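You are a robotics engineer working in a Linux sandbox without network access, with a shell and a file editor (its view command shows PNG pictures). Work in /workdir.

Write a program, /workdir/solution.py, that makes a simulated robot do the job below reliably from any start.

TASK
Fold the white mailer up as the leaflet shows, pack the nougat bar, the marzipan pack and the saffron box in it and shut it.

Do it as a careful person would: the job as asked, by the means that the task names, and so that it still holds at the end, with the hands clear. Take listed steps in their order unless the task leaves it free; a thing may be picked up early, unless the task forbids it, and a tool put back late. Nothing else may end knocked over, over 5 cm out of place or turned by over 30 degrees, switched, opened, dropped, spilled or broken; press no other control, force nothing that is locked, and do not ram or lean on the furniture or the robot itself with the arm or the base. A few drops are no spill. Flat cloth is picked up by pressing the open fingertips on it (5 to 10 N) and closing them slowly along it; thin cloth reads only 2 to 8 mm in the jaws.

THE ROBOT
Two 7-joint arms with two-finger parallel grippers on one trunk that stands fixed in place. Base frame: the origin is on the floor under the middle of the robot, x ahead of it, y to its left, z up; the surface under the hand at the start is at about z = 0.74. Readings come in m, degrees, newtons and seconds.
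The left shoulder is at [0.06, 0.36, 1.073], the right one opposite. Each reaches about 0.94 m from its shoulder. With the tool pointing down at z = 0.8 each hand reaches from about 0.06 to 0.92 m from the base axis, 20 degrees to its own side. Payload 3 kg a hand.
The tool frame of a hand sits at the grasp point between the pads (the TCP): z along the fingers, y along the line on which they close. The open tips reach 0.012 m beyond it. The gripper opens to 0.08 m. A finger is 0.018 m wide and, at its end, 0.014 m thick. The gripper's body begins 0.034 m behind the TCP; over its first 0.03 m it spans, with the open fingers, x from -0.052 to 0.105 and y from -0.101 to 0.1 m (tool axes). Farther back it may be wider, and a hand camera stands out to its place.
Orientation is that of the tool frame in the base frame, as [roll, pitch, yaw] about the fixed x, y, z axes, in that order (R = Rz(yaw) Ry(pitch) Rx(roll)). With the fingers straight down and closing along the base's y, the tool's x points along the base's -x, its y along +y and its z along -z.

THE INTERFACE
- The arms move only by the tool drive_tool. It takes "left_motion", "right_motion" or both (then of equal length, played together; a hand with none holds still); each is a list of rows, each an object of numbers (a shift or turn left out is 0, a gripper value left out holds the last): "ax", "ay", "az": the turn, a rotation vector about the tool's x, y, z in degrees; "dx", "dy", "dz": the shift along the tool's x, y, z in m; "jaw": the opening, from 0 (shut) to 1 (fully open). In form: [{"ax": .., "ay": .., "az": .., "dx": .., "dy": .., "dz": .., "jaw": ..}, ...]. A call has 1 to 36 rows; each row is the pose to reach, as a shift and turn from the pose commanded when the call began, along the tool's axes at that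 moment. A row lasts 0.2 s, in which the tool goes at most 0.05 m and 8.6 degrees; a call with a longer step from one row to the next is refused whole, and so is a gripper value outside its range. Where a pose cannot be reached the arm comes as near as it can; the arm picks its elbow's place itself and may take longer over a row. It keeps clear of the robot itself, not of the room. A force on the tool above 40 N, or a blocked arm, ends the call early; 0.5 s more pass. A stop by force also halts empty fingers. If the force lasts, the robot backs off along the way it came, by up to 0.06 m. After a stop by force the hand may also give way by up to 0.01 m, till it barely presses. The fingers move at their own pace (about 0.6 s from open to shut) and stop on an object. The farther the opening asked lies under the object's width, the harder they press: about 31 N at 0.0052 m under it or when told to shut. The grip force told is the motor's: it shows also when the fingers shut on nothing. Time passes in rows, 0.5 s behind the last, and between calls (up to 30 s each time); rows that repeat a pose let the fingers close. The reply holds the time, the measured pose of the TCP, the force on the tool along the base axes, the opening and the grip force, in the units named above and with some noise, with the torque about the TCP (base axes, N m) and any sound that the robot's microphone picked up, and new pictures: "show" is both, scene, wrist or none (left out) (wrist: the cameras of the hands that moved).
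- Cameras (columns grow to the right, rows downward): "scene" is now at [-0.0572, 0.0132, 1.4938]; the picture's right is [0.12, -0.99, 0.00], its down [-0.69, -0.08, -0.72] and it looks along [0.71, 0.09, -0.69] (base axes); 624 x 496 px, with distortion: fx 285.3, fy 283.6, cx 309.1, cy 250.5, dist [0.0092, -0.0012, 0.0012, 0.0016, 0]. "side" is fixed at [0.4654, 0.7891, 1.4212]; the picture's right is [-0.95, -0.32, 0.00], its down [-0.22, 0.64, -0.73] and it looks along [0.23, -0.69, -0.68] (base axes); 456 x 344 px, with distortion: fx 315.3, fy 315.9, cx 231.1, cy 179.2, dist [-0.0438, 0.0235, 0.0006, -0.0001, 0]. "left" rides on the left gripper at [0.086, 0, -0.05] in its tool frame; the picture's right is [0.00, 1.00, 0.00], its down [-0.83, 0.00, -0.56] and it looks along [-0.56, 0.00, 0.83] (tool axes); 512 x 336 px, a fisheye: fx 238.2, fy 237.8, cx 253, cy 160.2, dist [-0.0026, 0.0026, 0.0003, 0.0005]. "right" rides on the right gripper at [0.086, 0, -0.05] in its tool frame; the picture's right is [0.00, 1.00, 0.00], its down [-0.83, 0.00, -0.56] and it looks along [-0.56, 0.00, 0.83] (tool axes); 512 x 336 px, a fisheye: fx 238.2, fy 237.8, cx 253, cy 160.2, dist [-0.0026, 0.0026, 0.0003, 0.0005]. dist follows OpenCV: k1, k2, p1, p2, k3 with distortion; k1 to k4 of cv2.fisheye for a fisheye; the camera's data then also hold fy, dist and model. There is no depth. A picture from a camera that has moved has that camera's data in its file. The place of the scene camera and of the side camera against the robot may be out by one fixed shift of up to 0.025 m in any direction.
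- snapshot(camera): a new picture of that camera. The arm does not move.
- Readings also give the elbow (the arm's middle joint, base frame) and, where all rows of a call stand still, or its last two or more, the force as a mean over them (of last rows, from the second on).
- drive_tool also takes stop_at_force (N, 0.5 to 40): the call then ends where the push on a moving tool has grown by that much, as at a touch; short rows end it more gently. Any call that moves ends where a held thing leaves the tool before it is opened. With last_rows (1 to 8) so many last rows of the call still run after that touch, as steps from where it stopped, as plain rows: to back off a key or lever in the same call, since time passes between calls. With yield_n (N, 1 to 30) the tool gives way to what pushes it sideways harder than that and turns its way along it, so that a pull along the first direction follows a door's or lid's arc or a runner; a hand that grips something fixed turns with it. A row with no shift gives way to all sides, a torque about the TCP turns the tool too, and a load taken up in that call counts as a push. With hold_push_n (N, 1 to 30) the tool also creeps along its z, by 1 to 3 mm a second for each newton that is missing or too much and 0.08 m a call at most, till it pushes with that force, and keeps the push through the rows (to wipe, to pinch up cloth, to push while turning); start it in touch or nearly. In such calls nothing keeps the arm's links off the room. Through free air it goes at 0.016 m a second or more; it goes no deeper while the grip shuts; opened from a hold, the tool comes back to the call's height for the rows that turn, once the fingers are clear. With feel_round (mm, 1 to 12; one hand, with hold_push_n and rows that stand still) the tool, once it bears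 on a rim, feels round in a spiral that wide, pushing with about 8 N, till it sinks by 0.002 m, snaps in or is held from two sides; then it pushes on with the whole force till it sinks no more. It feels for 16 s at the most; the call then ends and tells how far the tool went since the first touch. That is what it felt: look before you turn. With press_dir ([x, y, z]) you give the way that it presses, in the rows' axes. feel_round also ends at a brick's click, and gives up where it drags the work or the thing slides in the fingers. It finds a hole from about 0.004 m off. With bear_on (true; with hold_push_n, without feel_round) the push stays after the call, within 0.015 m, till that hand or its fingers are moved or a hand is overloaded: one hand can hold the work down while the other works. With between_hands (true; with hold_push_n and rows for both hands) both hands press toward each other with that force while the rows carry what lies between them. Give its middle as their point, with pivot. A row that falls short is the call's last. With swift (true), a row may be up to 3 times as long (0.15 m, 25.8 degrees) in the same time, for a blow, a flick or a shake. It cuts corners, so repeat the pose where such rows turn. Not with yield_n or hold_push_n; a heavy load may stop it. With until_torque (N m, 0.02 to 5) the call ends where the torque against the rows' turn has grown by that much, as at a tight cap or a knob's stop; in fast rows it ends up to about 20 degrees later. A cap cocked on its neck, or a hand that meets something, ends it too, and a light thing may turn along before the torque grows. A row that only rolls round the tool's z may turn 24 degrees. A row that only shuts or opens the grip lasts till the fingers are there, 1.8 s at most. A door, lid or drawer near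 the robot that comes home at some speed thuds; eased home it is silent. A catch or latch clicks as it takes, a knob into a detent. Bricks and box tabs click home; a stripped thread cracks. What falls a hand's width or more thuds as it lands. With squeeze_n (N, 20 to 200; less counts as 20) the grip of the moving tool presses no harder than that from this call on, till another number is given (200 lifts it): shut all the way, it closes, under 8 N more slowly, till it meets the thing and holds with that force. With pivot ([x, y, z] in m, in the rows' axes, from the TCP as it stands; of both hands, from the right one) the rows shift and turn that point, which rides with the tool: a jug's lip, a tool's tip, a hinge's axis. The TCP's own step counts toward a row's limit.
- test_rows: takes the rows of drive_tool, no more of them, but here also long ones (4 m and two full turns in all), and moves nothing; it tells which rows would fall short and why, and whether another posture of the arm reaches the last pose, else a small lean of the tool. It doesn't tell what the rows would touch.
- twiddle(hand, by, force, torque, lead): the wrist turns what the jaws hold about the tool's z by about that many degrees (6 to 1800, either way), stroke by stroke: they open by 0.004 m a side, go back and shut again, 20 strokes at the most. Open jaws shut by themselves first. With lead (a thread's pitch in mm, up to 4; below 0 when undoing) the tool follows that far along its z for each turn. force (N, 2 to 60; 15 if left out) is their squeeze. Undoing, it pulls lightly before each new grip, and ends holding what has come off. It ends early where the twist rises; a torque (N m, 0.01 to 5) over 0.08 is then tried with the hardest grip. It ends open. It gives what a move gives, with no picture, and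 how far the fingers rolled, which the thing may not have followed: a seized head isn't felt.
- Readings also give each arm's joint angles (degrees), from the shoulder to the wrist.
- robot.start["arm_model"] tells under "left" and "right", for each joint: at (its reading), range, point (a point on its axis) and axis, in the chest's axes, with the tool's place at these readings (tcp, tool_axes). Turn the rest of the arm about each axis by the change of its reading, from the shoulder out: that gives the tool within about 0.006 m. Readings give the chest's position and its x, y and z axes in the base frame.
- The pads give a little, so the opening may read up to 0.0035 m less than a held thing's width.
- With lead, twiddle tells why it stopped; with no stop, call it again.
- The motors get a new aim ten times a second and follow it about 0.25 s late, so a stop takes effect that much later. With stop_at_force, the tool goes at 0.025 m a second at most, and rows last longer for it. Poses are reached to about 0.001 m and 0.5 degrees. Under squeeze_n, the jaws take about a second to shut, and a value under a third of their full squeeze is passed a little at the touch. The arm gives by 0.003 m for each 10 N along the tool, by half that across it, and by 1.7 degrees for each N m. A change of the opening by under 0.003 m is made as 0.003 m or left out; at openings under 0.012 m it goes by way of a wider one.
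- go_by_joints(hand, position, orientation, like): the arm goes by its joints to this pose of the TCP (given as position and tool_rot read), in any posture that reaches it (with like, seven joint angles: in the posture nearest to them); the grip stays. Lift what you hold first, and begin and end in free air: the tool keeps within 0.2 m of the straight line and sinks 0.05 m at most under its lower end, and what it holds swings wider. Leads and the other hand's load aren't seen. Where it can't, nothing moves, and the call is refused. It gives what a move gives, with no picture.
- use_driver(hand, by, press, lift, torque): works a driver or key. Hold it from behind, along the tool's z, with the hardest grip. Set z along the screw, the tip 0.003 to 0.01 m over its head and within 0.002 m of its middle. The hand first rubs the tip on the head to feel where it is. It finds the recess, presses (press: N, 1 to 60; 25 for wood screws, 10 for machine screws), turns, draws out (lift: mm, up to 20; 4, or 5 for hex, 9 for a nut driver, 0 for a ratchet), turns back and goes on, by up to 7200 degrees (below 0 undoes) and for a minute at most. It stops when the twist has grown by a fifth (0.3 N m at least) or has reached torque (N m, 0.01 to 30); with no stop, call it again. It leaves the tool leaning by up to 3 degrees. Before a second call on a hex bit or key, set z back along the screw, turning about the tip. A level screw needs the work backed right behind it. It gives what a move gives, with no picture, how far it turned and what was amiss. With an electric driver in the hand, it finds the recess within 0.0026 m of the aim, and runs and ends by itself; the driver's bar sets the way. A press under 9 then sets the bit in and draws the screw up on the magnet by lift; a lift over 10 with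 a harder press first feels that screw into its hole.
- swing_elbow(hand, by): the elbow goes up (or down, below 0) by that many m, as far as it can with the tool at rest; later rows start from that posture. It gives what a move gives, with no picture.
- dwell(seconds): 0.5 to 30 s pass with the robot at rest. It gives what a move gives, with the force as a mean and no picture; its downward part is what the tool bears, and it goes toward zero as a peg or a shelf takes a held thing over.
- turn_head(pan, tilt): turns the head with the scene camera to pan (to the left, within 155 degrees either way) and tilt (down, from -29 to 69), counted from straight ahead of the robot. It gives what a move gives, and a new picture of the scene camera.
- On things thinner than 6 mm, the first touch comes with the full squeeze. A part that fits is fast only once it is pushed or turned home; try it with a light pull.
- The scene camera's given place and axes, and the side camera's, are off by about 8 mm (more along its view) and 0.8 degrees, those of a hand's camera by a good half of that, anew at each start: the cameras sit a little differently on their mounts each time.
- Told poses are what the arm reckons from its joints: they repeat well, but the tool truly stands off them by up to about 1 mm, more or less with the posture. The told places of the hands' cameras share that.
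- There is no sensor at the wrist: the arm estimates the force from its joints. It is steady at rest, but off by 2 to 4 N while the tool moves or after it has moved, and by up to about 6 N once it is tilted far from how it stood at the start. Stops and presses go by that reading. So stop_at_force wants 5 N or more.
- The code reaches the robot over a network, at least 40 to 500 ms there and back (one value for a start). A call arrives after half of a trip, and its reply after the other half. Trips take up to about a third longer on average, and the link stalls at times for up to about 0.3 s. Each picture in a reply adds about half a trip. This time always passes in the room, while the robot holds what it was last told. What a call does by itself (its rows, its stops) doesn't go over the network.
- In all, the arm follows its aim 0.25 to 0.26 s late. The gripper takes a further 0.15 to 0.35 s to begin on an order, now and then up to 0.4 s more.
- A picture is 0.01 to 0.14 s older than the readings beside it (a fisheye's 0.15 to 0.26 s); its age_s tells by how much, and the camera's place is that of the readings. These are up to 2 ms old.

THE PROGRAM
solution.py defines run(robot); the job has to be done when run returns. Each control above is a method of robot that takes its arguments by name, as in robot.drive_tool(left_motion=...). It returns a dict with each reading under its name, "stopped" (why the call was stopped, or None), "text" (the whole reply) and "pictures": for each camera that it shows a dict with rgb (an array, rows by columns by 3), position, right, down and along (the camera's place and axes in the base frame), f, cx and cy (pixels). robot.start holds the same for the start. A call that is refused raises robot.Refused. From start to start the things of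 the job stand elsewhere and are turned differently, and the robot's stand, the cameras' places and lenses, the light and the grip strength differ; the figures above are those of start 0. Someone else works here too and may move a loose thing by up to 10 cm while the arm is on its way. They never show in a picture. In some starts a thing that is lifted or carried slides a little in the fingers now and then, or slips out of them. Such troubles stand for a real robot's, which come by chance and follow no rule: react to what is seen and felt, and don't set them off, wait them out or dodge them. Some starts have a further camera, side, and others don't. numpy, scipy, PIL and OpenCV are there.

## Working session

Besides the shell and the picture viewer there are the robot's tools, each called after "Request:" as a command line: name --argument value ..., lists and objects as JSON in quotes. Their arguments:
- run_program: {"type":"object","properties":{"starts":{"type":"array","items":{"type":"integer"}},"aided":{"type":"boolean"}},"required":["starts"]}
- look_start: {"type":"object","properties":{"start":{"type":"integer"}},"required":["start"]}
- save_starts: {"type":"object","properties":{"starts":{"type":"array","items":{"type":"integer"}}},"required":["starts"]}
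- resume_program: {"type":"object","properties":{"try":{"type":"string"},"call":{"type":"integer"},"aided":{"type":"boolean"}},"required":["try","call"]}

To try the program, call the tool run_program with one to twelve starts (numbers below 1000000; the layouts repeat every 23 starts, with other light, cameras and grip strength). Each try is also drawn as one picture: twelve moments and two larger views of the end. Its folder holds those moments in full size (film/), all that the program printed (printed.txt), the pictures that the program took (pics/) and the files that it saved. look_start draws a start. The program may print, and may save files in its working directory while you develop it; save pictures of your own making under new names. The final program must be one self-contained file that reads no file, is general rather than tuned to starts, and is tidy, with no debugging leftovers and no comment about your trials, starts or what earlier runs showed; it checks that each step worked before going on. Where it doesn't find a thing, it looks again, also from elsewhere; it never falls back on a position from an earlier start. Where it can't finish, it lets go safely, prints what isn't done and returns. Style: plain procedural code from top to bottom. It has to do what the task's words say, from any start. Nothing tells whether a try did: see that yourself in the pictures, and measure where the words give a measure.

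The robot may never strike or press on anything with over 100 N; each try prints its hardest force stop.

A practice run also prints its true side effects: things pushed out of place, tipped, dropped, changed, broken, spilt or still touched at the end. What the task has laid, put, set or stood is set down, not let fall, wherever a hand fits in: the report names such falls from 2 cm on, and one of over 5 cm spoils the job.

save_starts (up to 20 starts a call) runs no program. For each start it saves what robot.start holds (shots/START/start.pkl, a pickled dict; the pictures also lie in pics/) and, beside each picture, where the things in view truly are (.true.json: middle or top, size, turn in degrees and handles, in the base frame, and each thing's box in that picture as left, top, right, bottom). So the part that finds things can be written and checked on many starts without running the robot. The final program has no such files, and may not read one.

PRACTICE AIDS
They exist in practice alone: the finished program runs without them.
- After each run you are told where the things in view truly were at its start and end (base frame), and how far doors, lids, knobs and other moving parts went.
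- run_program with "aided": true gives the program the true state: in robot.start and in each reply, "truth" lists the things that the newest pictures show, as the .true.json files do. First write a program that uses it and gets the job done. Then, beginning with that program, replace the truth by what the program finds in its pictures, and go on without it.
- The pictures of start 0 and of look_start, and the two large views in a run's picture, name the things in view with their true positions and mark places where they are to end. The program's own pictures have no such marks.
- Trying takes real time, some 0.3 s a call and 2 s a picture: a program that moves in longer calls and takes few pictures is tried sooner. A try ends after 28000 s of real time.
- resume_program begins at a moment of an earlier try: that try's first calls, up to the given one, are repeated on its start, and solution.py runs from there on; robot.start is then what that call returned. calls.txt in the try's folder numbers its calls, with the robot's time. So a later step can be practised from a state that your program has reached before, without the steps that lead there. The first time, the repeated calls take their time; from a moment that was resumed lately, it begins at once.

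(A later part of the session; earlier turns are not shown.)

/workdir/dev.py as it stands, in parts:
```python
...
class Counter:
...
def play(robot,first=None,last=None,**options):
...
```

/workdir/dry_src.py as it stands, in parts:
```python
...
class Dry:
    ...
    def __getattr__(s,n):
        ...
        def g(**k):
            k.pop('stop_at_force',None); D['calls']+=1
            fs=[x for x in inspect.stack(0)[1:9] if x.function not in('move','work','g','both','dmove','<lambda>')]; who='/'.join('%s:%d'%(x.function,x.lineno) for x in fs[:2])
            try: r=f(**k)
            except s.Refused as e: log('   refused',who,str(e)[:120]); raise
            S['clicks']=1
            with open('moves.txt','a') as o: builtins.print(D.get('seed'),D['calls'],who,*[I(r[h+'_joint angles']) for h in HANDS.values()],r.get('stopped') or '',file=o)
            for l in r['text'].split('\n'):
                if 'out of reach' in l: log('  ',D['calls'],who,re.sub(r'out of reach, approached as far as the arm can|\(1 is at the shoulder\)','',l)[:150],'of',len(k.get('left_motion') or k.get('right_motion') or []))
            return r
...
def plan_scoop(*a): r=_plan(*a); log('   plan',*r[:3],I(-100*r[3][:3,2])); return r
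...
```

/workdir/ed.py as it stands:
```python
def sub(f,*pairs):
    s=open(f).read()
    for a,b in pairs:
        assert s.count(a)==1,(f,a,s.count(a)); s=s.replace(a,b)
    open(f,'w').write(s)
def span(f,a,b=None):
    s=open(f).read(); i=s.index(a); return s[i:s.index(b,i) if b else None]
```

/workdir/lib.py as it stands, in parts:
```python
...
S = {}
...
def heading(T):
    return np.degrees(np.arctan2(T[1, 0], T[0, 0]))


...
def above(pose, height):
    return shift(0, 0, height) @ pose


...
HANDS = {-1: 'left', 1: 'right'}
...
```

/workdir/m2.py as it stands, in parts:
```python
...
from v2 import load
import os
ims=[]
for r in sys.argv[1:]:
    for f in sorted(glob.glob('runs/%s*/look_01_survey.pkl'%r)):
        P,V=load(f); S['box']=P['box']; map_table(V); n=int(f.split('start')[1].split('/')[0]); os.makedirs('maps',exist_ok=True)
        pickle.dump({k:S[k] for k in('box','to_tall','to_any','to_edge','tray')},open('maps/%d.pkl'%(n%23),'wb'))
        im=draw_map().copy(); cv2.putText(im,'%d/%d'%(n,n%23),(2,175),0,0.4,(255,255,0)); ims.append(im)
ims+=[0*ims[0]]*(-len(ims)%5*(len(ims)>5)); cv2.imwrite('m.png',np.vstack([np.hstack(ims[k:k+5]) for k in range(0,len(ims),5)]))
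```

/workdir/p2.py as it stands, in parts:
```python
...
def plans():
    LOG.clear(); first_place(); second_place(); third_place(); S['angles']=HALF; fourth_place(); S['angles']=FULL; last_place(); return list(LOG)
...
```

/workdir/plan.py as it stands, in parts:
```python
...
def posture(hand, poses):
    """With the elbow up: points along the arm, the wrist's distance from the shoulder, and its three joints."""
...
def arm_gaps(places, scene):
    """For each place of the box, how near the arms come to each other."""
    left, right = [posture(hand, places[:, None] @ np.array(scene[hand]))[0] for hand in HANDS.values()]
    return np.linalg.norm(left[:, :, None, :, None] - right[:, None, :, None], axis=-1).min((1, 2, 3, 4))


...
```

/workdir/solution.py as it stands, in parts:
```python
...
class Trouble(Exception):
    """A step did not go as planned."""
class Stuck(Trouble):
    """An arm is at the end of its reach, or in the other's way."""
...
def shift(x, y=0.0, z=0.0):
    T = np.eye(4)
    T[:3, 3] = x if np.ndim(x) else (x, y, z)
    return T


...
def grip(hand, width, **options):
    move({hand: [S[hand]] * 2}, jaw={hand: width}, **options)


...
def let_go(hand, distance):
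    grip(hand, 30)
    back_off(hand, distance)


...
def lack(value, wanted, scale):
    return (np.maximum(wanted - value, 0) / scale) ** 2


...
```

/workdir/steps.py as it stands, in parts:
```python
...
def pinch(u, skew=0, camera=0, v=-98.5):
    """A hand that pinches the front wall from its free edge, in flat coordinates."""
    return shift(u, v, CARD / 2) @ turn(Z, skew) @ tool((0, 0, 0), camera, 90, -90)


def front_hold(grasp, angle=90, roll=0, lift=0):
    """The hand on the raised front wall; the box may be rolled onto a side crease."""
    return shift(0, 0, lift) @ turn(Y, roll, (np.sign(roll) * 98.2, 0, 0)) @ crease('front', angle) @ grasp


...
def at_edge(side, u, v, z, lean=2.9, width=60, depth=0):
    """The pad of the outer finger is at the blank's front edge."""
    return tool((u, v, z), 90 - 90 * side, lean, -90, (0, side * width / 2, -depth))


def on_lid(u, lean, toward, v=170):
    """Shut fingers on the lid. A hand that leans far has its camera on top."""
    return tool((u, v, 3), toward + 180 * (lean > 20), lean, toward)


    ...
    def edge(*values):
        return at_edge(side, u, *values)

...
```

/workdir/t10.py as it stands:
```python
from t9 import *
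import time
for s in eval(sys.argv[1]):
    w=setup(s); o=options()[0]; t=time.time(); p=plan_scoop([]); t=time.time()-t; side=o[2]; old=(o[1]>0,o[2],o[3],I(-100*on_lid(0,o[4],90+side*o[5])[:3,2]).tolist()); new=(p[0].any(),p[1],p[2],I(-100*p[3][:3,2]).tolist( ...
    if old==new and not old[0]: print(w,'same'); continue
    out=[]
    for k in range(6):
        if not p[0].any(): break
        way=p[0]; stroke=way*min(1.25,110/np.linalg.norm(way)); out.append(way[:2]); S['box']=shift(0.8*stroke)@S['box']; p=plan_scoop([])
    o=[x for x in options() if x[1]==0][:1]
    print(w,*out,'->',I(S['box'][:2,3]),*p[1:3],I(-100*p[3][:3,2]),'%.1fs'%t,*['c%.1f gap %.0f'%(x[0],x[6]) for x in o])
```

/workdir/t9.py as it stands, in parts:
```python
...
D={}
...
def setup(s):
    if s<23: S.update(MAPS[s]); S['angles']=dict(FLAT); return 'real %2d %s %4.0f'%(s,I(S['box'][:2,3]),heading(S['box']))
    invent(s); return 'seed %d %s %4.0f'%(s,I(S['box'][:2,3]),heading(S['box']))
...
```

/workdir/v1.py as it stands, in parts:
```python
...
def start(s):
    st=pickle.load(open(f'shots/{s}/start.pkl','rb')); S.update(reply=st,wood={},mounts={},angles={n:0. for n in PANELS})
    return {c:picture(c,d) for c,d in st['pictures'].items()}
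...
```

```bash
cd /workdir && ./fin && ls runs | tail -5 && grep -h "force on the tool" runs/122*/moves.txt | sed 's/  */ /g' | cut -c1-220; grep -h -A30 "SEED 5650" runs/122*/dry.txt | sed '/SEED 5651/,$d' | sed 's/  */ /g' | cut -c1-150; sed -n '/^def plan_scoop/,/^def on_front/p' steps.py
```

```text
unused top []
1696 lines, longest 139
121_start4
121_start7
122_start10
122_start33
122_start56
1051 9 draw_blank:882/take_blank:939 [ 6 -10 -25 131 -5 59 -16] [47 52 2 91 -2 37 50] stopped in row 20 (right hand): the force on the tool passed its limit at 52 N (the readings are from after the stop); the commanded p
5668 9 draw_blank:882/take_blank:939 [ 0 -10 -20 130 -4 58 -18] [48 50 -2 92 2 38 45] stopped in row 14 (right hand): the force on the tool passed its limit at 40 N (the readings are from after the stop); the commanded p
SEED 5650 base 3 blank [552 290] -113 tray [ 666 -155] -161
 plan [0 0 0] 1 70 [-44 37 82]
 13 scoop:909/take_blank:940 right hand : row 3 (row 3: the arm would meet the other arm; short by 0.007 m and 0.0 degrees) of 3
 14 scoop:910/take_blank:940 right hand : row 1 (row 1: the arm would meet the other arm; short by 0.009 m and 7.0 degrees) of 4
 15 scoop:910/take_blank:940 right hand : row 1 (row 1: the arm would meet the other arm; short by 0.009 m and 7.0 degrees) of 4
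 16 scoop:910/take_blank:940 right hand : row 1 (row 1: the arm would meet the other arm; short by 0.009 m and 7.0 degrees) of 4
 17 scoop:910/take_blank:940 right hand : row 1 (row 1: the arm would meet the other arm; short by 0.009 m and 7.0 degrees) of 4
 plan [0 0 0] -1 40 [57 0 82]
 ok [582 128]-20
def plan_scoop(failed):
    """How far to draw the blank aside first, which hand takes its edge and where, and how the other leans on the lid."""
    ways = np.array([(x, y, 0) for x in range(-180, 181, 45) for y in range(-180, 181, 45)])
    places = np.array([shift(way) @ S['box'] for way in ways])
    drawing = ways.any(1) * (8 + trouble_at(places, [], shape({}), [(0, 0)])) + np.linalg.norm(ways, axis=1) / 60
    options = []
    for side, u, lean, toward in product(HANDS, (-70, -40, 40, 70), (18, 35), (0, 25, 50, 90)):
        hand, other, holder = HANDS[side], HANDS[-side], on_lid(np.clip(u, -40, 40), lean, 90 + side * toward)
        way = [at_edge(side, u, -150, 0), at_edge(side, u, -135, 9.5, 30, 80), at_edge(side, u, -78, 104),
               at_edge(side, u, -51, 138, 38, 0, 20), front_hold(pinch(u, 0, 90 - 90 * side), 55)]
        gaps = arm_gaps(places, {hand: way, other: [holder]})
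        uncrossed = side * (posture(other, places @ holder)[0] - posture(hand, places @ way[0])[0])[:, 1, 1]
        costs = (trouble_at(places, [{other: [holder]}, {hand: way}], np.zeros((1, 3)), [(u, -135), (u, 170)])
                 + lack(gaps, 190, 50) + lack(gaps, 110, 4) + lack(uncrossed, -80, 30) + drawing)
        distrust = sum(20 + 40 * np.allclose(holder[:3, 2], tried[:3, 2]) for tried_side, tried in failed if tried_side == side)
        options.append((costs.min() + distrust + (side < 0) + (abs(u) + lean) / 300, ways[costs.argmin()], side, u, holder))
    return min(options, key=lambda option: option[0])[1:]


def blank_unmoved(*hands):
    """Look at the blank; False if it now lies elsewhere."""
    expected = S['box']
    if look(*hands):
        return np.linalg.norm(S['box'][:2, 3] - expected[:2, 3]) < 15
    survey()
    return False


def draw_blank(way):
    """Draw the flat blank along, with the shut fingertips on its floor; it lags behind them a little."""
    stroke = way * min(1.25, 110 / np.linalg.norm(way))
    start = tool(apply(S['box'], (0, 0, CARD)) - 0.15 * stroke, 180)
    side = min(HANDS, key=lambda side: strain(HANDS[side], np.array([start, shift(stroke) @ start])).sum())
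    hand = HANDS[side]
    park(HANDS[-side])
    swing({hand: above(start, 170)}, jaw={hand: 0})
    if blank_unmoved(hand):
        move({hand: above(start, 37)})
        move({hand: above(start, 6)}, step=10)
        with suppress(Trouble):
            move({hand: [S[hand]] * 8 + [shift(stroke) @ S[hand]]}, step=6, hold_push_n=7)
        S['box'] = shift(0.8 * (S[hand] - start)[:3, 3] * (1, 1, 0)) @ S['box']
        lift_off(hand, 170)
        blank_unmoved(hand)
        park(hand)


def scoop(side, u, holder):
    """With the lid held down, lift the front edge by the pad, then go under it and pinch it."""
    def edge(*values):
        return at_edge(side, u, *values)

    def arc(angle, push=7.5):
        radius = 180 - push - 2 * (angle / 37) ** 2
        return edge(56.5 - radius * cos(angle), radius * sin(angle))

    hand, other = HANDS[side], HANDS[-side]
    swing({other: S['box'] @ above(holder, 170), hand: S['box'] @ edge(-133, 130)}, jaw={other: 0, hand: 60})
    if not blank_unmoved(hand, other):
        return False
    if arm_gaps(S['box'][None], {hand: [arc(38)], other: [holder]})[0] < 230:
        elbow_out(other)
    work({hand: edge(-133, 10), other: above(holder, 37)})
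    work({hand: [edge(-133, -0.3), edge(-121.5, -0.3)], other: above(holder, 9)}, step=3.5)
    bear_on(other, 16)
    work({hand: [edge(-121.5, -2.5), edge(-116, -2.5)]}, step=1.5)
    work({hand: [arc(angle) for angle in np.r_[np.arange(-0.3, 10, 0.7), np.arange(11, 39, 1.3)]]})
    work({hand: [arc(38, -12), edge(-150, 90)]})
    work({hand: edge(-135, 40, 30, 80)}, jaw={hand: 80})
    work({hand: edge(-135, 9.5, 30, 80)}, step=10)
    work({hand: edge(-106, 9.5, 30, 80)}, stop_at_force=6)
    work({hand: edge(-51, 138, 38, 0, 20)}, step=8)
    grip(hand, 0, squeeze_n=40)
    lift_off(other, 110)
    park(other)
    travel(other, S[other])
    if not holds_card(hand):
        lift_off(hand, 60)
    return holds_card(hand)


def untangle():
    """Park both hands with their elbows up, whichever of them can go first."""
    for hand in 2 * list(HANDS.values()):
        with suppress(Stuck):
            grip(hand, max(opening(hand), 30))
            park(hand)
            travel(hand, S[hand])


def take_blank():
    """Pick up the front wall, and by it bring the blank to where there is room."""
    failed = []
    for _ in range(10):
        way, side, u, holder = plan_scoop(failed)
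        try:
            if way.any():
                draw_blank(way)
            elif scoop(side, u, holder):
                break
        except Stuck:
            failed.append((side, holder))
            untangle()
    else:
        raise Trouble('the front wall could not be picked up')
    hand, grasp = HANDS[side], pinch(u, 0, 90 - 90 * side)
    work({hand: [front_hold(grasp, 60, lift=15)] + [front_hold(grasp, angle, lift=-1) for angle in range(60, 91, 5)]}, step=6)
    S['angles'].update(floor=3, front=86, back=10)
    slide(hand, first_place())
    let_go(hand, 90)


def on_front(v, z):
```

```bash
cd /workdir && sed -i "s/k.pop('stop_at_force',None);/k.pop('stop_at_force',None); k.pop('hold_push_n',None);/" dry_src.py && cat > t11.py <<'EOF'
from t9 import *
import glob,re
rows=set()
for f in sorted(glob.glob('runs/119*/dry.txt')+glob.glob('runs/120*/dry.txt')+glob.glob('runs/122*/dry.txt')):
    for b in open(f).read().split('SEED ')[1:]:
        L=b.strip().split('\n'); seed=int(L[0].split()[0]); plans=[l for l in L if 'plan' in l[:8]]
        if not plans: continue
        n=[int(x) for x in re.findall(r'-?\d+',plans[0])]; side,u,*d=n[-5:]
        if any(n[:-5]): continue
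        setup(seed)
        if heading(S['box'])>-88: continue
        lean,toward=min(product((18,35),(0,25,50,90)),key=lambda p:np.abs(-100*on_lid(0,p[0],90+side*p[1])[:3,2]-d).sum())
        hand,other,holder=HANDS[side],HANDS[-side],on_lid(np.clip(u,-40,40),lean,90+side*toward); P=S['box'][None]
        way = [at_edge(side, u, -150, 0), at_edge(side, u, -135, 9.5, 30, 80), at_edge(side, u, -78, 104),at_edge(side, u, -51, 138, 38, 0, 20), front_hold(pinch(u, 0, 90 - 90 * side), 55)]
        gap=arm_gaps(P,{hand:way,other:[holder]})[0]; hov=arm_gaps(P,{hand:[at_edge(side,u,-133,130),at_edge(side,u,-150,90)],other:[above(holder,170),holder]})[0]
        un=side*(posture(other,P@holder)[0]-posture(hand,P@way[0])[0])[0,1,1]
        rows.add((round(gap),round(hov),round(un),side,u,lean,toward,seed,*map(int,S['box'][:2,3]),round(heading(S['box'])),'MEET' if 'other arm' in b else ''))
for s in (1,2,3,6,16,21):
    setup(s); _,side,u,holder=plan_scoop([]); hand,other=HANDS[side],HANDS[-side]; P=S['box'][None]
    way = [at_edge(side, u, -150, 0), at_edge(side, u, -135, 9.5, 30, 80), at_edge(side, u, -78, 104),at_edge(side, u, -51, 138, 38, 0, 20), front_hold(pinch(u, 0, 90 - 90 * side), 55)]
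    rows.add((round(arm_gaps(P,{hand:way,other:[holder]})[0]),round(arm_gaps(P,{hand:[at_edge(side,u,-133,130),at_edge(side,u,-150,90)],other:[above(holder,170),holder]})[0]),round(side*(posture(other,P@holder)[0]-posture(hand,P@way[0])[0])[0,1,1]),side,u,0,0,s,*map(int,S['box'][:2,3]),round(heading(S['box'])),'real'))
for r in sorted(rows): print(*r)
EOF
python3 t11.py
```

```text
102 142 -12 1 70 35 50 5610 564 252 -110 MEET
103 145 -31 1 70 35 50 5650 551 290 -113 MEET
109 148 -51 1 70 35 50 1011 539 213 -116 
112 151 -22 1 -40 35 50 3308 496 150 -107 
113 155 -66 1 70 35 50 5606 532 297 -118 MEET
114 155 -65 1 70 35 50 7909 526 261 -118 
115 120 -8 1 70 35 90 3303 583 72 -119 
115 155 5 1 40 35 50 1017 520 266 -104 
115 163 -49 1 -70 35 25 5653 491 154 -100 
117 129 -39 1 70 0 0 16 499 45 -124 real
117 153 -16 1 40 35 50 3356 522 161 -107 
117 168 -199 1 40 35 0 7909 526 261 -118 MEET
118 155 -19 1 70 35 50 3305 536 229 -111 
118 156 -32 1 70 35 50 5609 529 252 -113 
122 171 -120 1 40 35 25 5634 521 327 -114 
124 136 124 1 70 35 90 7932 582 264 -96 
125 162 -48 1 70 35 50 3354 511 204 -115 
125 162 18 1 70 35 50 3301 527 291 -106 
125 174 -120 1 -70 35 0 3353 496 236 -102 MEET
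127 176 -200 1 40 35 0 5606 532 297 -118 MEET
129 144 116 1 70 0 0 6 555 247 -98 real
133 139 89 1 70 35 90 5637 615 162 -102 
133 166 32 1 -40 35 50 1057 522 63 -100 
134 147 125 1 70 35 90 7942 565 231 -96 
135 141 38 1 70 35 90 3332 568 72 -111 
135 176 -86 1 40 35 50 5607 474 298 -117 MEET
137 159 87 1 70 35 90 1059 486 256 -103 
137 172 -12 1 40 35 50 5613 478 179 -106 
138 176 -49 1 70 35 50 5641 487 273 -115 
139 173 80 1 70 35 50 5601 522 313 -97 
142 146 42 1 70 35 90 5611 591 66 -110 
142 162 76 1 70 35 90 5600 475 217 -105 
146 176 118 1 70 35 50 7911 551 282 -91 
147 184 -107 1 70 35 50 1026 454 220 -124 
147 184 -107 1 70 35 50 1026 454 220 -124 MEET
149 184 37 1 70 35 50 5654 485 295 -103 
150 156 125 1 70 35 90 7903 625 165 -96 
153 163 78 1 70 35 90 5632 539 71 -104 
154 174 176 1 70 0 0 21 521 239 -86 real
155 200 -194 1 40 35 0 5607 474 298 -117 MEET
156 167 164 1 70 0 0 2 588 194 -89 real
156 187 6 1 40 35 50 1009 474 55 -103 
158 200 33 1 -40 35 25 5659 454 209 -93 
163 190 160 1 70 35 90 5636 469 171 -90 
164 193 98 1 70 35 50 1000 536 183 -94 
169 192 182 1 70 0 0 1 531 141 -85 real
177 193 140 1 70 35 90 7900 566 53 -93 
185 209 166 1 70 35 90 1006 571 40 -88 
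202 275 253 -1 40 35 90 7904 565 304 -118 
224 273 210 -1 40 18 90 5625 590 237 -120 
226 275 220 -1 40 18 90 7908 592 226 -123 
235 284 224 -1 40 0 0 3 572 283 -124 real
235 284 246 -1 40 18 90 5633 582 256 -130 
240 287 257 -1 40 35 90 3322 539 342 -119 
240 287 259 -1 -70 18 90 3323 610 93 -127 
245 290 247 -1 -70 18 90 5628 528 155 -123 
245 290 261 -1 -70 18 90 7913 578 210 -127 
245 290 268 -1 -70 18 90 5671 497 256 -130 
256 297 284 -1 -70 35 90 1064 574 204 -119 
256 297 306 -1 -70 35 90 3363 457 361 -127 
257 297 293 -1 -70 35 90 5602 489 326 -122 
261 289 270 -1 40 35 90 3315 592 342 -123 
275 297 307 -1 -70 35 90 5643 526 312 -127 
```

```bash
cd /workdir && python3 - <<'EOF'
from ed import *
sub('steps.py',("lack(gaps, 110, 4) + lack(uncrossed, -80, 30)","lack(gaps, 116, 2.5) + lack(uncrossed, -40, 6)"))
EOF
python3 t10.py "list(range(23))+[5606,5607,5610,7906,7909,5650,3353,1026,1056,1011,5634]" | grep -v "real.*same"
./mk "last='fold_front',way=(-45,0,0)" && python3 - <<'EOF'
s=open('/workdir/solution.py').read()
s=s.replace('''def run(robot): play(''','''_work=work
def work(paths,**o):
    if 'mid' not in D and inspect.stack(0)[1].function=='scoop' and o.get('jaw'): D['mid']=1; log('FAULT stuck'); raise Stuck('made up')
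    return _work(paths,**o)
def run(robot): play(''')
open('/workdir/solution.py','w').write(s)
EOF
```

```text
seed 5606 [532 297] -118 [ 45 -45] -> [577 252] -1 40 [31  0 95] 0.4s c10.8 gap 223
seed 5607 [475 298] -117 -> [475 298] 1 40 [-57   0  82] 0.4s c7.9 gap 155
seed 5610 [565 252] -110 -> [565 252] -1 40 [57  0 82] 0.4s c9.1 gap 101
seed 7906 [491 281] -116 -> [491 281] 1 70 [-57   0  82] 0.4s c4.5 gap 139
seed 7909 [527 262] -118 -> [527 262] -1 -70 [57  0 82] 0.5s c3.5 gap 117
seed 5650 [552 290] -113 -> [552 290] -1 40 [57  0 82] 0.4s c7.0 gap 103
seed 3353 [496 236] -102 -> [496 236] 1 -40 [-44  37  82] 0.4s c4.3 gap 125
seed 1026 [455 220] -124 -> [455 220] 1 70 [-57   0  82] 0.4s c5.1 gap 147
seed 1056 [496 343] -115 [45  0] -> [541 343] 1 70 [-44  37  82] 0.4s c5.3 gap 122
seed 1011 [539 213] -116 -> [539 213] -1 -70 [57  0 82] 0.5s c3.4 gap 109
seed 5634 [521 328] -114 -> [521 328] 1 70 [-44  37  82] 0.4s c5.6 gap 134
```

Request:
run_program --starts '[6,13,16]' --aided true

```text
start 6: the program ran to its end; ended at 285 s after 138 calls; force stops 0; side effects: parcel front is still touched; picture: runs/123_start6/film.png
truly, at the start (base frame, m): white mailer middle [0.555, 0.249, 0.741], turned -98.0 degrees; nougat bar middle [0.699, -0.276, 0.754], turned -156.0 degrees; white mailer inside top [0.559, 0.249, 0.743], turned -98.0 degrees; marzipan pack middle [0.664, -0.198, 0.755], turned -156.0 degrees; saffron box middle [0.629, -0.12, 0.754], turned -156.0 degrees; goods tray middle [0.664, -0.198, 0.746], turned -156.0 degrees; white mailer front wall middle [0.466, 0.261, 0.741], turned to 0.0 degrees (shut 90.0, open 0.0); white mailer left front ear middle [0.483, 0.38, 0.741], turned to -0.0 degrees (shut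 90.0, open 0.0); white mailer left outer wall middle [0.572, 0.38, 0.741], turned to -0.0 degrees (shut 90.0, open 0.0); white mailer back wall middle [0.644, 0.237, 0.741], turned to -0.0 degrees (shut 90.0, open 0.0); white mailer left wall top middle [0.577, 0.416, 0.741], turned to 0.0 degrees (shut 90.0, open 0.0); white mailer right front ear middle [0.451, 0.142, 0.741], turned to -0.0 degrees (shut 90.0, open 0.0); white mailer left back ear middle [0.659, 0.356, 0.741], turned to 0.0 degrees (shut 90.0, open 0.0); white mailer right outer wall middle [0.538, 0.118, 0.741], turned to -0.0 degrees (shut 90.0, open 0.0); white mailer left inner wall middle [0.582, 0.452, 0.741], turned to 0.0 degrees (shut 90.0, open 0.0); white mailer right back ear middle [0.627, 0.118, 0.741], turned to 0.0 degrees (shut 90.0, open 0.0)
truly, at the end (base frame, m): white mailer middle [0.584, 0.11, 0.741], turned -18.0 degrees; nougat bar middle [0.699, -0.276, 0.754], turned -156.0 degrees; white mailer inside top [0.585, 0.114, 0.743], turned -18.0 degrees; marzipan pack middle [0.664, -0.198, 0.755], turned -156.0 degrees; saffron box middle [0.629, -0.12, 0.754], turned -156.0 degrees; white mailer right front ear middle [0.677, 0.012, 0.774], turned to -19.2 degrees (shut 90.0, open 0.0); white mailer front wall middle [0.567, 0.057, 0.775], turned to 90.0 degrees (shut 90.0, open 0.0); white mailer right outer wall middle [0.709, 0.07, 0.742], turned to 0.6 degrees (shut 90.0, open 0.0); white mailer lid middle [0.638, 0.28, 0.751], turned to 0.0 degrees (shut 90.0, open 0.0); white mailer tuck flap middle [0.664, 0.36, 0.758], turned to 1.2 degrees (shut 90.0, open 0.0); white mailer right wall top middle [0.745, 0.059, 0.742], turned to -0.1 degrees (shut 90.0, open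 0.0); white mailer right lid wing middle [0.745, 0.246, 0.751], turned to 0.4 degrees (shut 90.0, open 0.0); white mailer back wall middle [0.611, 0.196, 0.744], turned to 4.5 degrees (shut 90.0, open 0.0); white mailer right inner wall middle [0.779, 0.047, 0.742], turned to -0.1 degrees (shut 90.0, open 0.0); white mailer right back ear middle [0.725, 0.158, 0.744], turned to 0.3 degrees (shut 90.0, open 0.0); white mailer left lid wing middle [0.532, 0.314, 0.751], turned to 0.2 degrees (shut 90.0, open 0.0)
truly, parts that move: white mailer front wall turns from 90 (shut) to 0 (open) degrees: 0 at the start, 0 to 153 on the way, 90 at the end; white mailer left front ear turns from 90 (shut) to 0 (open) degrees: -0 at the start, -40.9 to -0 on the way, -19.2 at the end; white mailer left outer wall turns from 90 (shut) to 0 (open) degrees: -0 at the start, -0 to 0.1 on the way, 0 at the end; white mailer back wall turns from 90 (shut) to 0 (open) degrees: -0 at the start, -0 to 32.2 on the way, 4.5 at the end; white mailer left wall top turns from 90 (shut) to 0 (open) degrees: 0 at the start, -0.1 to 0 on the way, -0.1 at the end; white mailer right front ear turns from 90 (shut) to 0 (open) degrees: -0 at the start, -40.9 to -0 on the way, -19.2 at the end; white mailer left back ear turns from 90 (shut) to 0 (open) degrees: 0 at the start, 0 to 0 on the way, 0 at the end; white mailer right outer wall turns from 90 (shut) to 0 (open) degrees: -0 at the start, -0 to 0.7 on the way, 0.6 at the end

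start 13: the program ran to its end; ended at 229 s after 98 calls; force stops 0; side effects: parcel front is still touched; picture: runs/123_start13/film.png
truly, at the start (base frame, m): white mailer middle [0.683, 0.226, 0.741], turned 11.0 degrees; nougat bar middle [0.765, -0.306, 0.754], turned -151.0 degrees; white mailer inside top [0.682, 0.23, 0.743], turned 11.0 degrees; marzipan pack middle [0.725, -0.231, 0.755], turned -151.0 degrees; saffron box middle [0.684, -0.157, 0.754], turned -151.0 degrees; white mailer back wall middle [0.665, 0.315, 0.741], turned to -0.0 degrees (shut 90.0, open 0.0); white mailer left outer wall middle [0.553, 0.2, 0.741], turned to -0.0 degrees (shut 90.0, open 0.0); white mailer left back ear middle [0.548, 0.29, 0.741], turned to 0.0 degrees (shut 90.0, open 0.0); white mailer front wall middle [0.7, 0.138, 0.741], turned to 0.0 degrees (shut 90.0, open 0.0); white mailer left wall top middle [0.517, 0.193, 0.741], turned to 0.0 degrees (shut 90.0, open 0.0); white mailer left front ear middle [0.583, 0.116, 0.741], turned to -0.0 degrees (shut 90.0, open 0.0); white mailer lid middle [0.647, 0.401, 0.741], turned to -0.0 degrees (shut 90.0, open 0.0); white mailer left inner wall middle [0.482, 0.186, 0.741], turned to 0.0 degrees (shut 90.0, open 0.0); white mailer left lid wing middle [0.538, 0.379, 0.741], turned to 0.0 degrees (shut 90.0, open 0.0); white mailer right back ear middle [0.783, 0.337, 0.741], turned to 0.0 degrees (shut 90.0, open 0.0); white mailer right outer wall middle [0.812, 0.253, 0.741], turned to -0.0 degrees (shut 90.0, open 0.0)
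truly, at the end (base frame, m): white mailer middle [0.583, 0.1, 0.741], turned -22.0 degrees; nougat bar middle [0.765, -0.306, 0.754], turned -151.0 degrees; white mailer inside top [0.585, 0.104, 0.743], turned -22.0 degrees; marzipan pack middle [0.725, -0.231, 0.755], turned -151.0 degrees; saffron box middle [0.684, -0.157, 0.754], turned -151.0 degrees; white mailer right front ear middle [0.671, -0.003, 0.774], turned to -16.0 degrees (shut 90.0, open 0.0); white mailer front wall middle [0.563, 0.047, 0.775], turned to 89.5 degrees (shut 90.0, open 0.0); white mailer right outer wall middle [0.706, 0.052, 0.742], turned to 0.6 degrees (shut 90.0, open 0.0); white mailer lid middle [0.649, 0.266, 0.751], turned to 0.7 degrees (shut 90.0, open 0.0); white mailer tuck flap middle [0.68, 0.344, 0.759], turned to 1.3 degrees (shut 90.0, open 0.0); white mailer right wall top middle [0.74, 0.038, 0.742], turned to -0.1 degrees (shut 90.0, open 0.0); white mailer right lid wing middle [0.753, 0.225, 0.751], turned to 0.1 degrees (shut 90.0, open 0.0); white mailer back wall middle [0.617, 0.184, 0.744], turned to 4.2 degrees (shut 90.0, open 0.0); white mailer right inner wall middle [0.774, 0.025, 0.743], turned to -0.1 degrees (shut 90.0, open 0.0); white mailer right back ear middle [0.728, 0.138, 0.744], turned to 0.0 degrees (shut 90.0, open 0.0); white mailer left lid wing middle [0.545, 0.307, 0.751], turned to 0.2 degrees (shut 90.0, open 0.0)
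truly, parts that move: white mailer back wall turns from 90 (shut) to 0 (open) degrees: -0 at the start, -0 to 32.1 on the way, 4.2 at the end; white mailer left outer wall turns from 90 (shut) to 0 (open) degrees: -0 at the start, -0 to 0.2 on the way, 0.1 at the end; white mailer left back ear turns from 90 (shut) to 0 (open) degrees: 0 at the start, 0 to 0.1 on the way, 0 at the end; white mailer front wall turns from 90 (shut) to 0 (open) degrees: 0 at the start, 0 to 151.3 on the way, 89.5 at the end; white mailer left wall top turns from 90 (shut) to 0 (open) degrees: 0 at the start, -0.2 to 0 on the way, -0.2 at the end; white mailer left front ear turns from 90 (shut) to 0 (open) degrees: -0 at the start, -33.9 to -0 on the way, -16 at the end; white mailer lid turns from 90 (shut) to 0 (open) degrees: -0 at the start, -2.1 to 16.3 on the way, 0.7 at the end; white mailer left inner wall turns from 90 (shut) to 0 (open) degrees: 0 at the start, -0.2 to 0 on the way, -0.2 at the end

start 16: the program ran to its end; ended at 221 s after 110 calls; force stops 0; side effects: parcel front is still touched; picture: runs/123_start16/film.png
truly, at the start (base frame, m): white mailer middle [0.499, 0.045, 0.741], turned -124.0 degrees; nougat bar middle [0.481, -0.235, 0.754], turned 59.0 degrees; white mailer inside top [0.502, 0.043, 0.743], turned -124.0 degrees; marzipan pack middle [0.554, -0.278, 0.755], turned 59.0 degrees; saffron box middle [0.627, -0.322, 0.754], turned 59.0 degrees; white mailer front wall middle [0.425, 0.096, 0.741], turned to 0.0 degrees (shut 90.0, open 0.0); white mailer back wall middle [0.574, -0.005, 0.741], turned to -0.0 degrees (shut 90.0, open 0.0); goods tray middle [0.554, -0.278, 0.746], turned 59.0 degrees; white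 mailer left outer wall middle [0.573, 0.155, 0.741], turned to -0.0 degrees (shut 90.0, open 0.0); white mailer left front ear middle [0.493, 0.194, 0.741], turned to -0.0 degrees (shut 90.0, open 0.0); white mailer right outer wall middle [0.425, -0.064, 0.741], turned to -0.0 degrees (shut 90.0, open 0.0); white mailer right front ear middle [0.358, -0.004, 0.741], turned to -0.0 degrees (shut 90.0, open 0.0); white mailer left back ear middle [0.64, 0.095, 0.741], turned to 0.0 degrees (shut 90.0, open 0.0); white mailer left wall top middle [0.594, 0.185, 0.741], turned to 0.0 degrees (shut 90.0, open 0.0); white mailer right back ear middle [0.505, -0.104, 0.741], turned to 0.0 degrees (shut 90.0, open 0.0); white mailer right wall top middle [0.404, -0.095, 0.741], turned to 0.0 degrees (shut 90.0, open 0.0)
truly, at the end (base frame, m): white mailer middle [0.58, 0.125, 0.741], turned -22.0 degrees; nougat bar middle [0.481, -0.235, 0.754], turned 59.0 degrees; white mailer inside top [0.582, 0.129, 0.743], turned -22.0 degrees; marzipan pack middle [0.554, -0.278, 0.755], turned 59.0 degrees; saffron box middle [0.627, -0.322, 0.754], turned 59.0 degrees; white mailer right front ear middle [0.667, 0.022, 0.774], turned to -13.8 degrees (shut 90.0, open 0.0); white mailer front wall middle [0.559, 0.073, 0.775], turned to 89.9 degrees (shut 90.0, open 0.0); white mailer right outer wall middle [0.703, 0.075, 0.742], turned to 0.6 degrees (shut 90.0, open 0.0); white mailer lid middle [0.647, 0.29, 0.751], turned to 0.0 degrees (shut 90.0, open 0.0); white mailer tuck flap middle [0.679, 0.368, 0.758], turned to 1.3 degrees (shut 90.0, open 0.0); white mailer right wall top middle [0.737, 0.061, 0.742], turned to -0.1 degrees (shut 90.0, open 0.0); white mailer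 right lid wing middle [0.751, 0.248, 0.751], turned to 0.1 degrees (shut 90.0, open 0.0); white mailer back wall middle [0.614, 0.208, 0.744], turned to 4.4 degrees (shut 90.0, open 0.0); white mailer right inner wall middle [0.77, 0.048, 0.743], turned to -0.0 degrees (shut 90.0, open 0.0); white mailer right back ear middle [0.725, 0.162, 0.744], turned to 0.0 degrees (shut 90.0, open 0.0); white mailer left lid wing middle [0.544, 0.332, 0.751], turned to 0.1 degrees (shut 90.0, open 0.0)
truly, parts that move: white mailer front wall turns from 90 (shut) to 0 (open) degrees: 0 at the start, 0 to 151.1 on the way, 89.9 at the end; white mailer back wall turns from 90 (shut) to 0 (open) degrees: -0 at the start, -0 to 32.2 on the way, 4.4 at the end; white mailer left outer wall turns from 90 (shut) to 0 (open) degrees: -0 at the start, -0 to 0.5 on the way, 0.2 at the end; white mailer left front ear turns from 90 (shut) to 0 (open) degrees: -0 at the start, -33.3 to -0 on the way, -13.8 at the end; white mailer right outer wall turns from 90 (shut) to 0 (open) degrees: -0 at the start, -0 to 0.6 on the way, 0.6 at the end; white mailer right front ear turns from 90 (shut) to 0 (open) degrees: -0 at the start, -33.3 to -0 on the way, -13.8 at the end; white mailer left back ear turns from 90 (shut) to 0 (open) degrees: 0 at the start, 0 to 0 on the way, 0 at the end; white mailer left wall top turns from 90 (shut) to 0 (open) degrees: 0 at the start, -0.1 to 0 on the way, -0.1 at the end
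```

```bash
cd /workdir && ./fin && for f in runs/123*/log.txt; do echo $f; cut -c1-150 $f; done
```

```text
unused top []
1696 lines, longest 139
runs/123_start13/log.txt
9 survey [683 226] 11 err [-0.5 -0.6] -0.4 [-2.5  2.8  0.8  0.4 -0.3 -0.2] [ 2.8  7.1  3.9 -0.4 -0.2  0.4]
9 plan [-45   0   0] 1 -70 [-0.   0.3  1. ]
13 blank_unmoved ok 123/123 was [ 0 -1] -0 err [0.6 0.9] -0.4    
19 blank_unmoved ok 126/126 was [-8  2] 2 err [-0.5  1.5] -0.5    
20 plan [0 0 0] 1 -40 [-0.   0.3  1. ]
24 blank_unmoved ok 301/311 was [-1  1] -1 err [-0.1  0.2] -0.2    
32 FAULT stuck
44 plan [0 0 0] 1 -40 [0.  0.6 0.8]
48 blank_unmoved ok 163/261 was [-7 -3] 0 err [-0.7  0.4] -0.2 tilt [-7  0] est 0  BW=7(-7) 
65 slide [570  80] -20
72 fold_front ok 232/236 was [  0 -19] 1 err [0.5 0.6] -0.2 tilt [-9  0] est 9  FW=45(-3) L=2 
83 fold_front ok 107/107 was [-3 -4] -0 err [-0.3 -0.6] -0.1 tilt [-4  0] est 3  FW=84 
90 fold_front ok 116/117 was [ 0 -1] -0 err [-0.1 -1.2] -0.1 tilt [-4  0] est 4  FW=88 
95 END
98 end l[ 28 192 103] F[ 1 -2 -2] w0 r[ 69 -56  45] F[0 0 4] w3 box [2 1 0] [0 0 0] | FW=90 BW=4 rFE=-16
runs/123_start16/log.txt
9 survey [499  45] -124 err [-0.2  0.2] -0.0 [ 1.5  5.5 -8.   0.2  0.1 -0.1] [-0.3 -4.5  2.8  0.1 -0.   0.1]
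9 plan [-45   0   0] 1 70 [-0.6  0.   0.8]
13 blank_unmoved ok 166/167 was [0 0] 0 err [-0.1  0.8] 0.3    
19 blank_unmoved ok 152/155 was [ 4 -1] -3 err [-0.1  0.4] 0.1    
20 plan [45 45  0] 1 70 [-0.6  0.   0.8]
24 blank_unmoved ok 154/154 was [0 0] 0 err [0.1 0.7] 0.1    
30 blank_unmoved ok 163/165 was [-7  2] 3 err [-0.1  0.7] 0.0    
31 plan [0 0 0] 1 70 [-0.6  0.   0.8]
35 blank_unmoved ok 282/286 was [0 1] -0 err [0.1 0.1] -0.0    
44 FAULT stuck
56 plan [0 0 0] -1 -70 [-0.   0.3  1. ]
60 blank_unmoved ok 235/373 was [1 6] -0 err [ 0.5 -0.2] -0.1 tilt [-7  0] est 0  BW=7(-7) 
77 slide [570 104] -20
84 fold_front ok 250/268 was [  3 -18] 2 err [0.7 0.9] -0.0 tilt [-10   0] est 10  FW=47(-3) 
95 fold_front ok 94/94 was [-3 -4] -0 err [-0.9 -1.1] 0.1 tilt [-5  0] est 3  FW=83 
102 fold_front ok 109/109 was [-2 -1] -0 err [-0.4 -1.3] -0.1 tilt [-4  0] est 4  FW=87 
107 END
110 end l[ 28 192 104] F[-2  2  0] w0 r[ 69 -55  46] F[-3 -2  6] w3 box [1 2 0] [0 0 0] | FW=90 BW=4 rFE=-14
runs/123_start6/log.txt
9 survey [555 249] -98 err [-0.3  0.5] 0.0 [-1.4 -1.8  7.9  0.   0.3 -0.3] [-4.3  3.9  1.6 -0.7 -0.3  0.4]
9 plan [-45   0   0] 1 70 [-0.6  0.   0.8]
13 blank_unmoved ok 173/174 was [0 1] -0 err [-0.7  0.9] -0.2    
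19 blank_unmoved ok 174/174 was [-1  4] -1 err [-0.7 -0.4] -0.1    
20 plan [0 0 0] 1 -40 [-0.4  0.4  0.8]
24 blank_unmoved ok 267/267 was [-1  0] -0 err [-1.2  0.5] -0.1    
33 FAULT stuck
45 plan [ 45 -90   0] -1 70 [ 0.6 -0.   0.8]
49 blank_unmoved ok 117/175 was [3 5] -1 err [-1.1  1.9] -0.1 tilt [-7  0] est 0  BW=7(-7) 
55 blank_unmoved ok 118/174 was [-9 -5] -3 err [-0.8  2.1] -0.1 tilt [-8  0] est 0  BW=9(-9) 
56 plan [0 0 0] -1 70 [ 0.6 -0.   0.8]
60 blank_unmoved ok 161/262 was [-1  2] -0 err [-0.3  0.8] -0.1 tilt [-8  0] est 0  BW=9(-9) 
83 plan [0 0 0] 1 70 [-0.6  0.   0.8]
87 blank_unmoved ok 191/283 was [1 8] 1 err [-0.7 -0. ] 0.0 tilt [-5  0] est 0  BW=5(-5) 
105 slide [570  92] -20
112 fold_front ok 252/252 was [ -2 -15] -2 err [0.1 0.4] -0.1 tilt [-9  0] est 9  FW=46 
123 fold_front ok 87/88 was [-3 -6] -0 err [ 0.3 -0.1] 0.1 tilt [-5  0] est 3  FW=84 
130 fold_front ok 97/98 was [-1  0] -0 err [ 0.8 -1.3] -0.2 tilt [-4  0] est 4  FW=88 
135 END
138 end l[ 25 190 102] F[ 0 -1  0] w0 r[ 69 -56  45] F[-2  1  6] w3 box [0 1 0] [0 0 0] | FW=90 BW=4 rFE=-19
```

```bash
cd /workdir && awk '$1>=57 && $1<=84' runs/123_start6/moves.txt | sed 's/  */ /g; s/out of reach, approached as far as the arm can//' | cut -c1-250
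```

```text
57 swing/scoop l[ 70 -104 132] F[ 0 1 -1] w60 r[ 40 169 173] F[-2 -1 -2] w0 [ 2 5 31 146 -9 27 -52] [ 25 49 10 73 33 42 102] 
61 by_joints/travel l[ 69 -102 132] F[ 1 0 -1] w60 r[ 39 171 173] F[-1 -2 -2] w0 [ 2 5 31 146 -9 27 -52] [ 6 56 38 75 0 38 118] 
62 scoop/take_blank l[ 71 -104 11] F[1 0 0] w60 r[ 40 170 40] F[-1 -1 -1] w0 [ 12 26 16 142 -38 13 -30] [ 13 67 28 70 11 31 106] 
63 scoop/take_blank l[ 70 -93 2] F[ 2 -3 5] w60 r[ 40 171 12] F[-2 0 1] w0 [ 12 29 15 139 -38 13 -31] [ 14 70 28 67 11 30 105] 
64 bear_on/scoop l[ 70 -93 2] F[ 2 -2 5] w60 r[ 40 170 8] F[ 0 -2 8] w0 [ 12 29 15 139 -38 13 -31] [ 14 71 28 66 11 30 105] 
65 bear_on/scoop l[ 70 -93 2] F[ 2 -2 4] w60 r[ 40 171 8] F[ 1 -4 16] w0 [ 12 29 15 139 -38 13 -31] [ 14 71 28 66 11 30 104] 
66 scoop/take_blank l[ 71 -91 2] F[ 1 -10 12] w61 r[ 40 172 9] F[-1 -2 14] w0 [ 11 29 16 139 -37 14 -32] [ 14 71 28 66 11 30 104] 
67 scoop/take_blank l[ 71 -75 72] F[ 1 -12 3] w62 r[ 40 173 9] F[-2 1 16] w0 [ 2 19 27 140 -25 23 -42] [ 14 72 28 66 11 30 104] left hand : row 27 (row 27: the arm would meet the other arm; short by 0.003 m and 0.0 degrees)
68 scoop/take_blank l[ 71 -75 72] F[ 1 -12 4] w62 r[ 40 173 9] F[-2 1 16] w0 [ 2 19 27 140 -25 23 -42] [ 14 72 28 66 11 30 104] left hand : row 1 (row 1: the arm would meet the other arm; short by 0.022 m and 1.0 degrees)
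69 scoop/take_blank l[ 71 -75 72] F[ 1 -12 3] w62 r[ 40 173 9] F[-1 1 16] w0 [ 2 19 27 140 -25 23 -42] [ 14 72 28 66 11 30 104] left hand : row 1 (row 1: the arm would meet the other arm; short by 0.022 m and 0.0 degrees)
70 scoop/take_blank l[ 71 -75 72] F[ 1 -12 4] w62 r[ 40 173 9] F[-1 1 16] w0 [ 2 19 27 140 -25 23 -42] [ 14 72 28 66 11 30 104] left hand : row 1 (row 1: the arm would meet the other arm; short by 0.022 m and 0.0 degrees)
71 grip/untangle l[ 70 -75 72] F[ 1 -12 3] w62 r[ 40 173 9] F[-1 1 16] w0 [ 2 19 27 140 -25 23 -42] [ 14 72 28 66 11 30 104] 
72 swing/park l[ 70 -75 72] F[ 1 -12 3] w62 r[ 40 173 9] F[-1 1 16] w0 [ 2 19 27 140 -25 23 -42] [ 14 72 28 66 11 30 104] left hand : row 1 (row 1: the arm would meet the other arm; short by 0.037 m and 0.0 degrees)
73 swing/park l[-399 -49 280] F[ 1 0 -1] w60 r[ 39 173 9] F[-2 0 15] w0 [-33 -5 9 130 2 54 -26] [ 14 72 28 66 11 30 104] 
74 by_joints/travel l[-399 -49 280] F[ 1 -1 -1] w60 r[ 39 173 9] F[-1 0 15] w0 [ -6 -5 -18 130 -1 54 -24] [ 14 72 28 66 11 30 104] 
75 grip/untangle l[-399 -49 280] F[ 1 -1 -1] w60 r[ 41 176 8] F[-3 6 13] w29 [ -6 -5 -18 130 -1 54 -24] [ 15 72 28 65 11 30 104] 
76 swing/park l[-399 -49 280] F[2 0 0] w60 r[497 -1 272] F[-1 1 -1] w30 [ -6 -5 -18 130 -1 54 -24] [-25 -12 28 138 7 53 -2] 
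77 by_joints/travel l[-399 -49 280] F[2 0 0] w60 r[497 -2 272] F[1 1 0] w30 [ -6 -5 -18 130 -1 54 -24] [ 2 -11 2 138 0 53 4] 
78 grip/untangle l[-399 -49 280] F[2 0 0] w60 r[497 -2 273] F[1 1 0] w30 [ -6 -5 -18 130 -1 54 -24] [ 2 -11 2 138 0 53 4] 
79 swing/park l[-399 -51 280] F[2 1 0] w60 r[497 -2 273] F[1 1 0] w30 [ -6 -5 -18 130 -2 54 -23] [ 2 -11 2 138 0 53 4] 
80 by_joints/travel l[-399 -51 280] F[2 1 0] w60 r[497 -2 273] F[1 1 0] w30 [ -6 -5 -18 130 -2 54 -23] [ 2 -11 2 138 0 53 4] 
81 grip/untangle l[-399 -51 280] F[2 1 0] w60 r[497 -2 273] F[1 1 0] w30 [ -6 -5 -18 130 -2 54 -23] [ 2 -11 2 138 0 53 4] 
82 swing/park l[-399 -51 280] F[2 0 0] w60 r[498 -3 280] F[-1 0 -2] w30 [ -6 -5 -18 130 -2 54 -23] [ 2 -12 2 138 1 54 3] 
83 by_joints/travel l[-399 -51 280] F[2 1 0] w60 r[498 -3 280] F[-1 0 -2] w30 [ -6 -5 -18 130 -2 54 -23] [ 2 -12 2 138 1 54 3] 
84 swing/scoop l[ 40 169 173] F[ 1 0 -2] w0 r[ 70 -103 132] F[ 1 1 -2] w60 [16 34 -3 95 46 54 71] [ 29 25 22 117 -18 40 -24] 
```

```bash
cd /workdir && python3 - <<'EOF'
from ed import *
sub('steps.py',("    work({hand: [edge(-121.5, -2.5), edge(-116, -2.5)]}, step=1.5)\n","    work({hand: [edge(-121.5, -2.5), edge(-116, -2.5)]}, step=1.5)\n    S['angles'].update(floor=6, back=6)  # once lifted, the floor stays a little off the table\n"))
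EOF
./mk && python3 - <<'EOF'
s=open('/workdir/solution.py').read()
s=s.replace('''def run(robot): play(robot)
''','''import os
OWN=int(re.search(r'start(\\d+)',os.getcwd())[1])
SLIPS={92:['take_blank','fold_left_ears'],104:['fold_right_ears','pack_goods'],111:['prebend_left']}[OWN]
_dm=move
def move(paths,*a,**k):
    fs=[f.function for f in inspect.stack(0)[1:5]]
    if k.get('watch') and SLIPS and SLIPS[0] in fs:
        log('FAULT slip',SLIPS.pop(0)); (h,p),=paths.items(); _dm({h:p[:len(p)//2+1]},*a,**k); let_go(h,45); grip(h,0); return True
    return _dm(paths,*a,**k)
_ri,_lo,_th,_sl=roll_in,carry_round_lid,take_hold,leave_wing
def roll_in(h,s):
    _ri(h,s)
    if OWN==92: raise Trouble('made up')
def marzipan_offset(p,_f=marzipan_offset):
    if OWN==104: raise ValueError('made up')
    return _f(p)
def take_hold(h,hold):
    if OWN==111 and inspect.stack(0)[1].function!='slide': log('FAULT miss'); S['box']=S['box']@shift(0,-24)
    _th(h,hold)
def leave_wing(s):
    if OWN==111: raise Trouble('made up')
    _sl(s)
_run=run
def run(robot):
    _run(Counter(robot)); st('end','scene left right')
''')
open('/workdir/solution.py','w').write(s)
EOF
```

```text
(no output)
```

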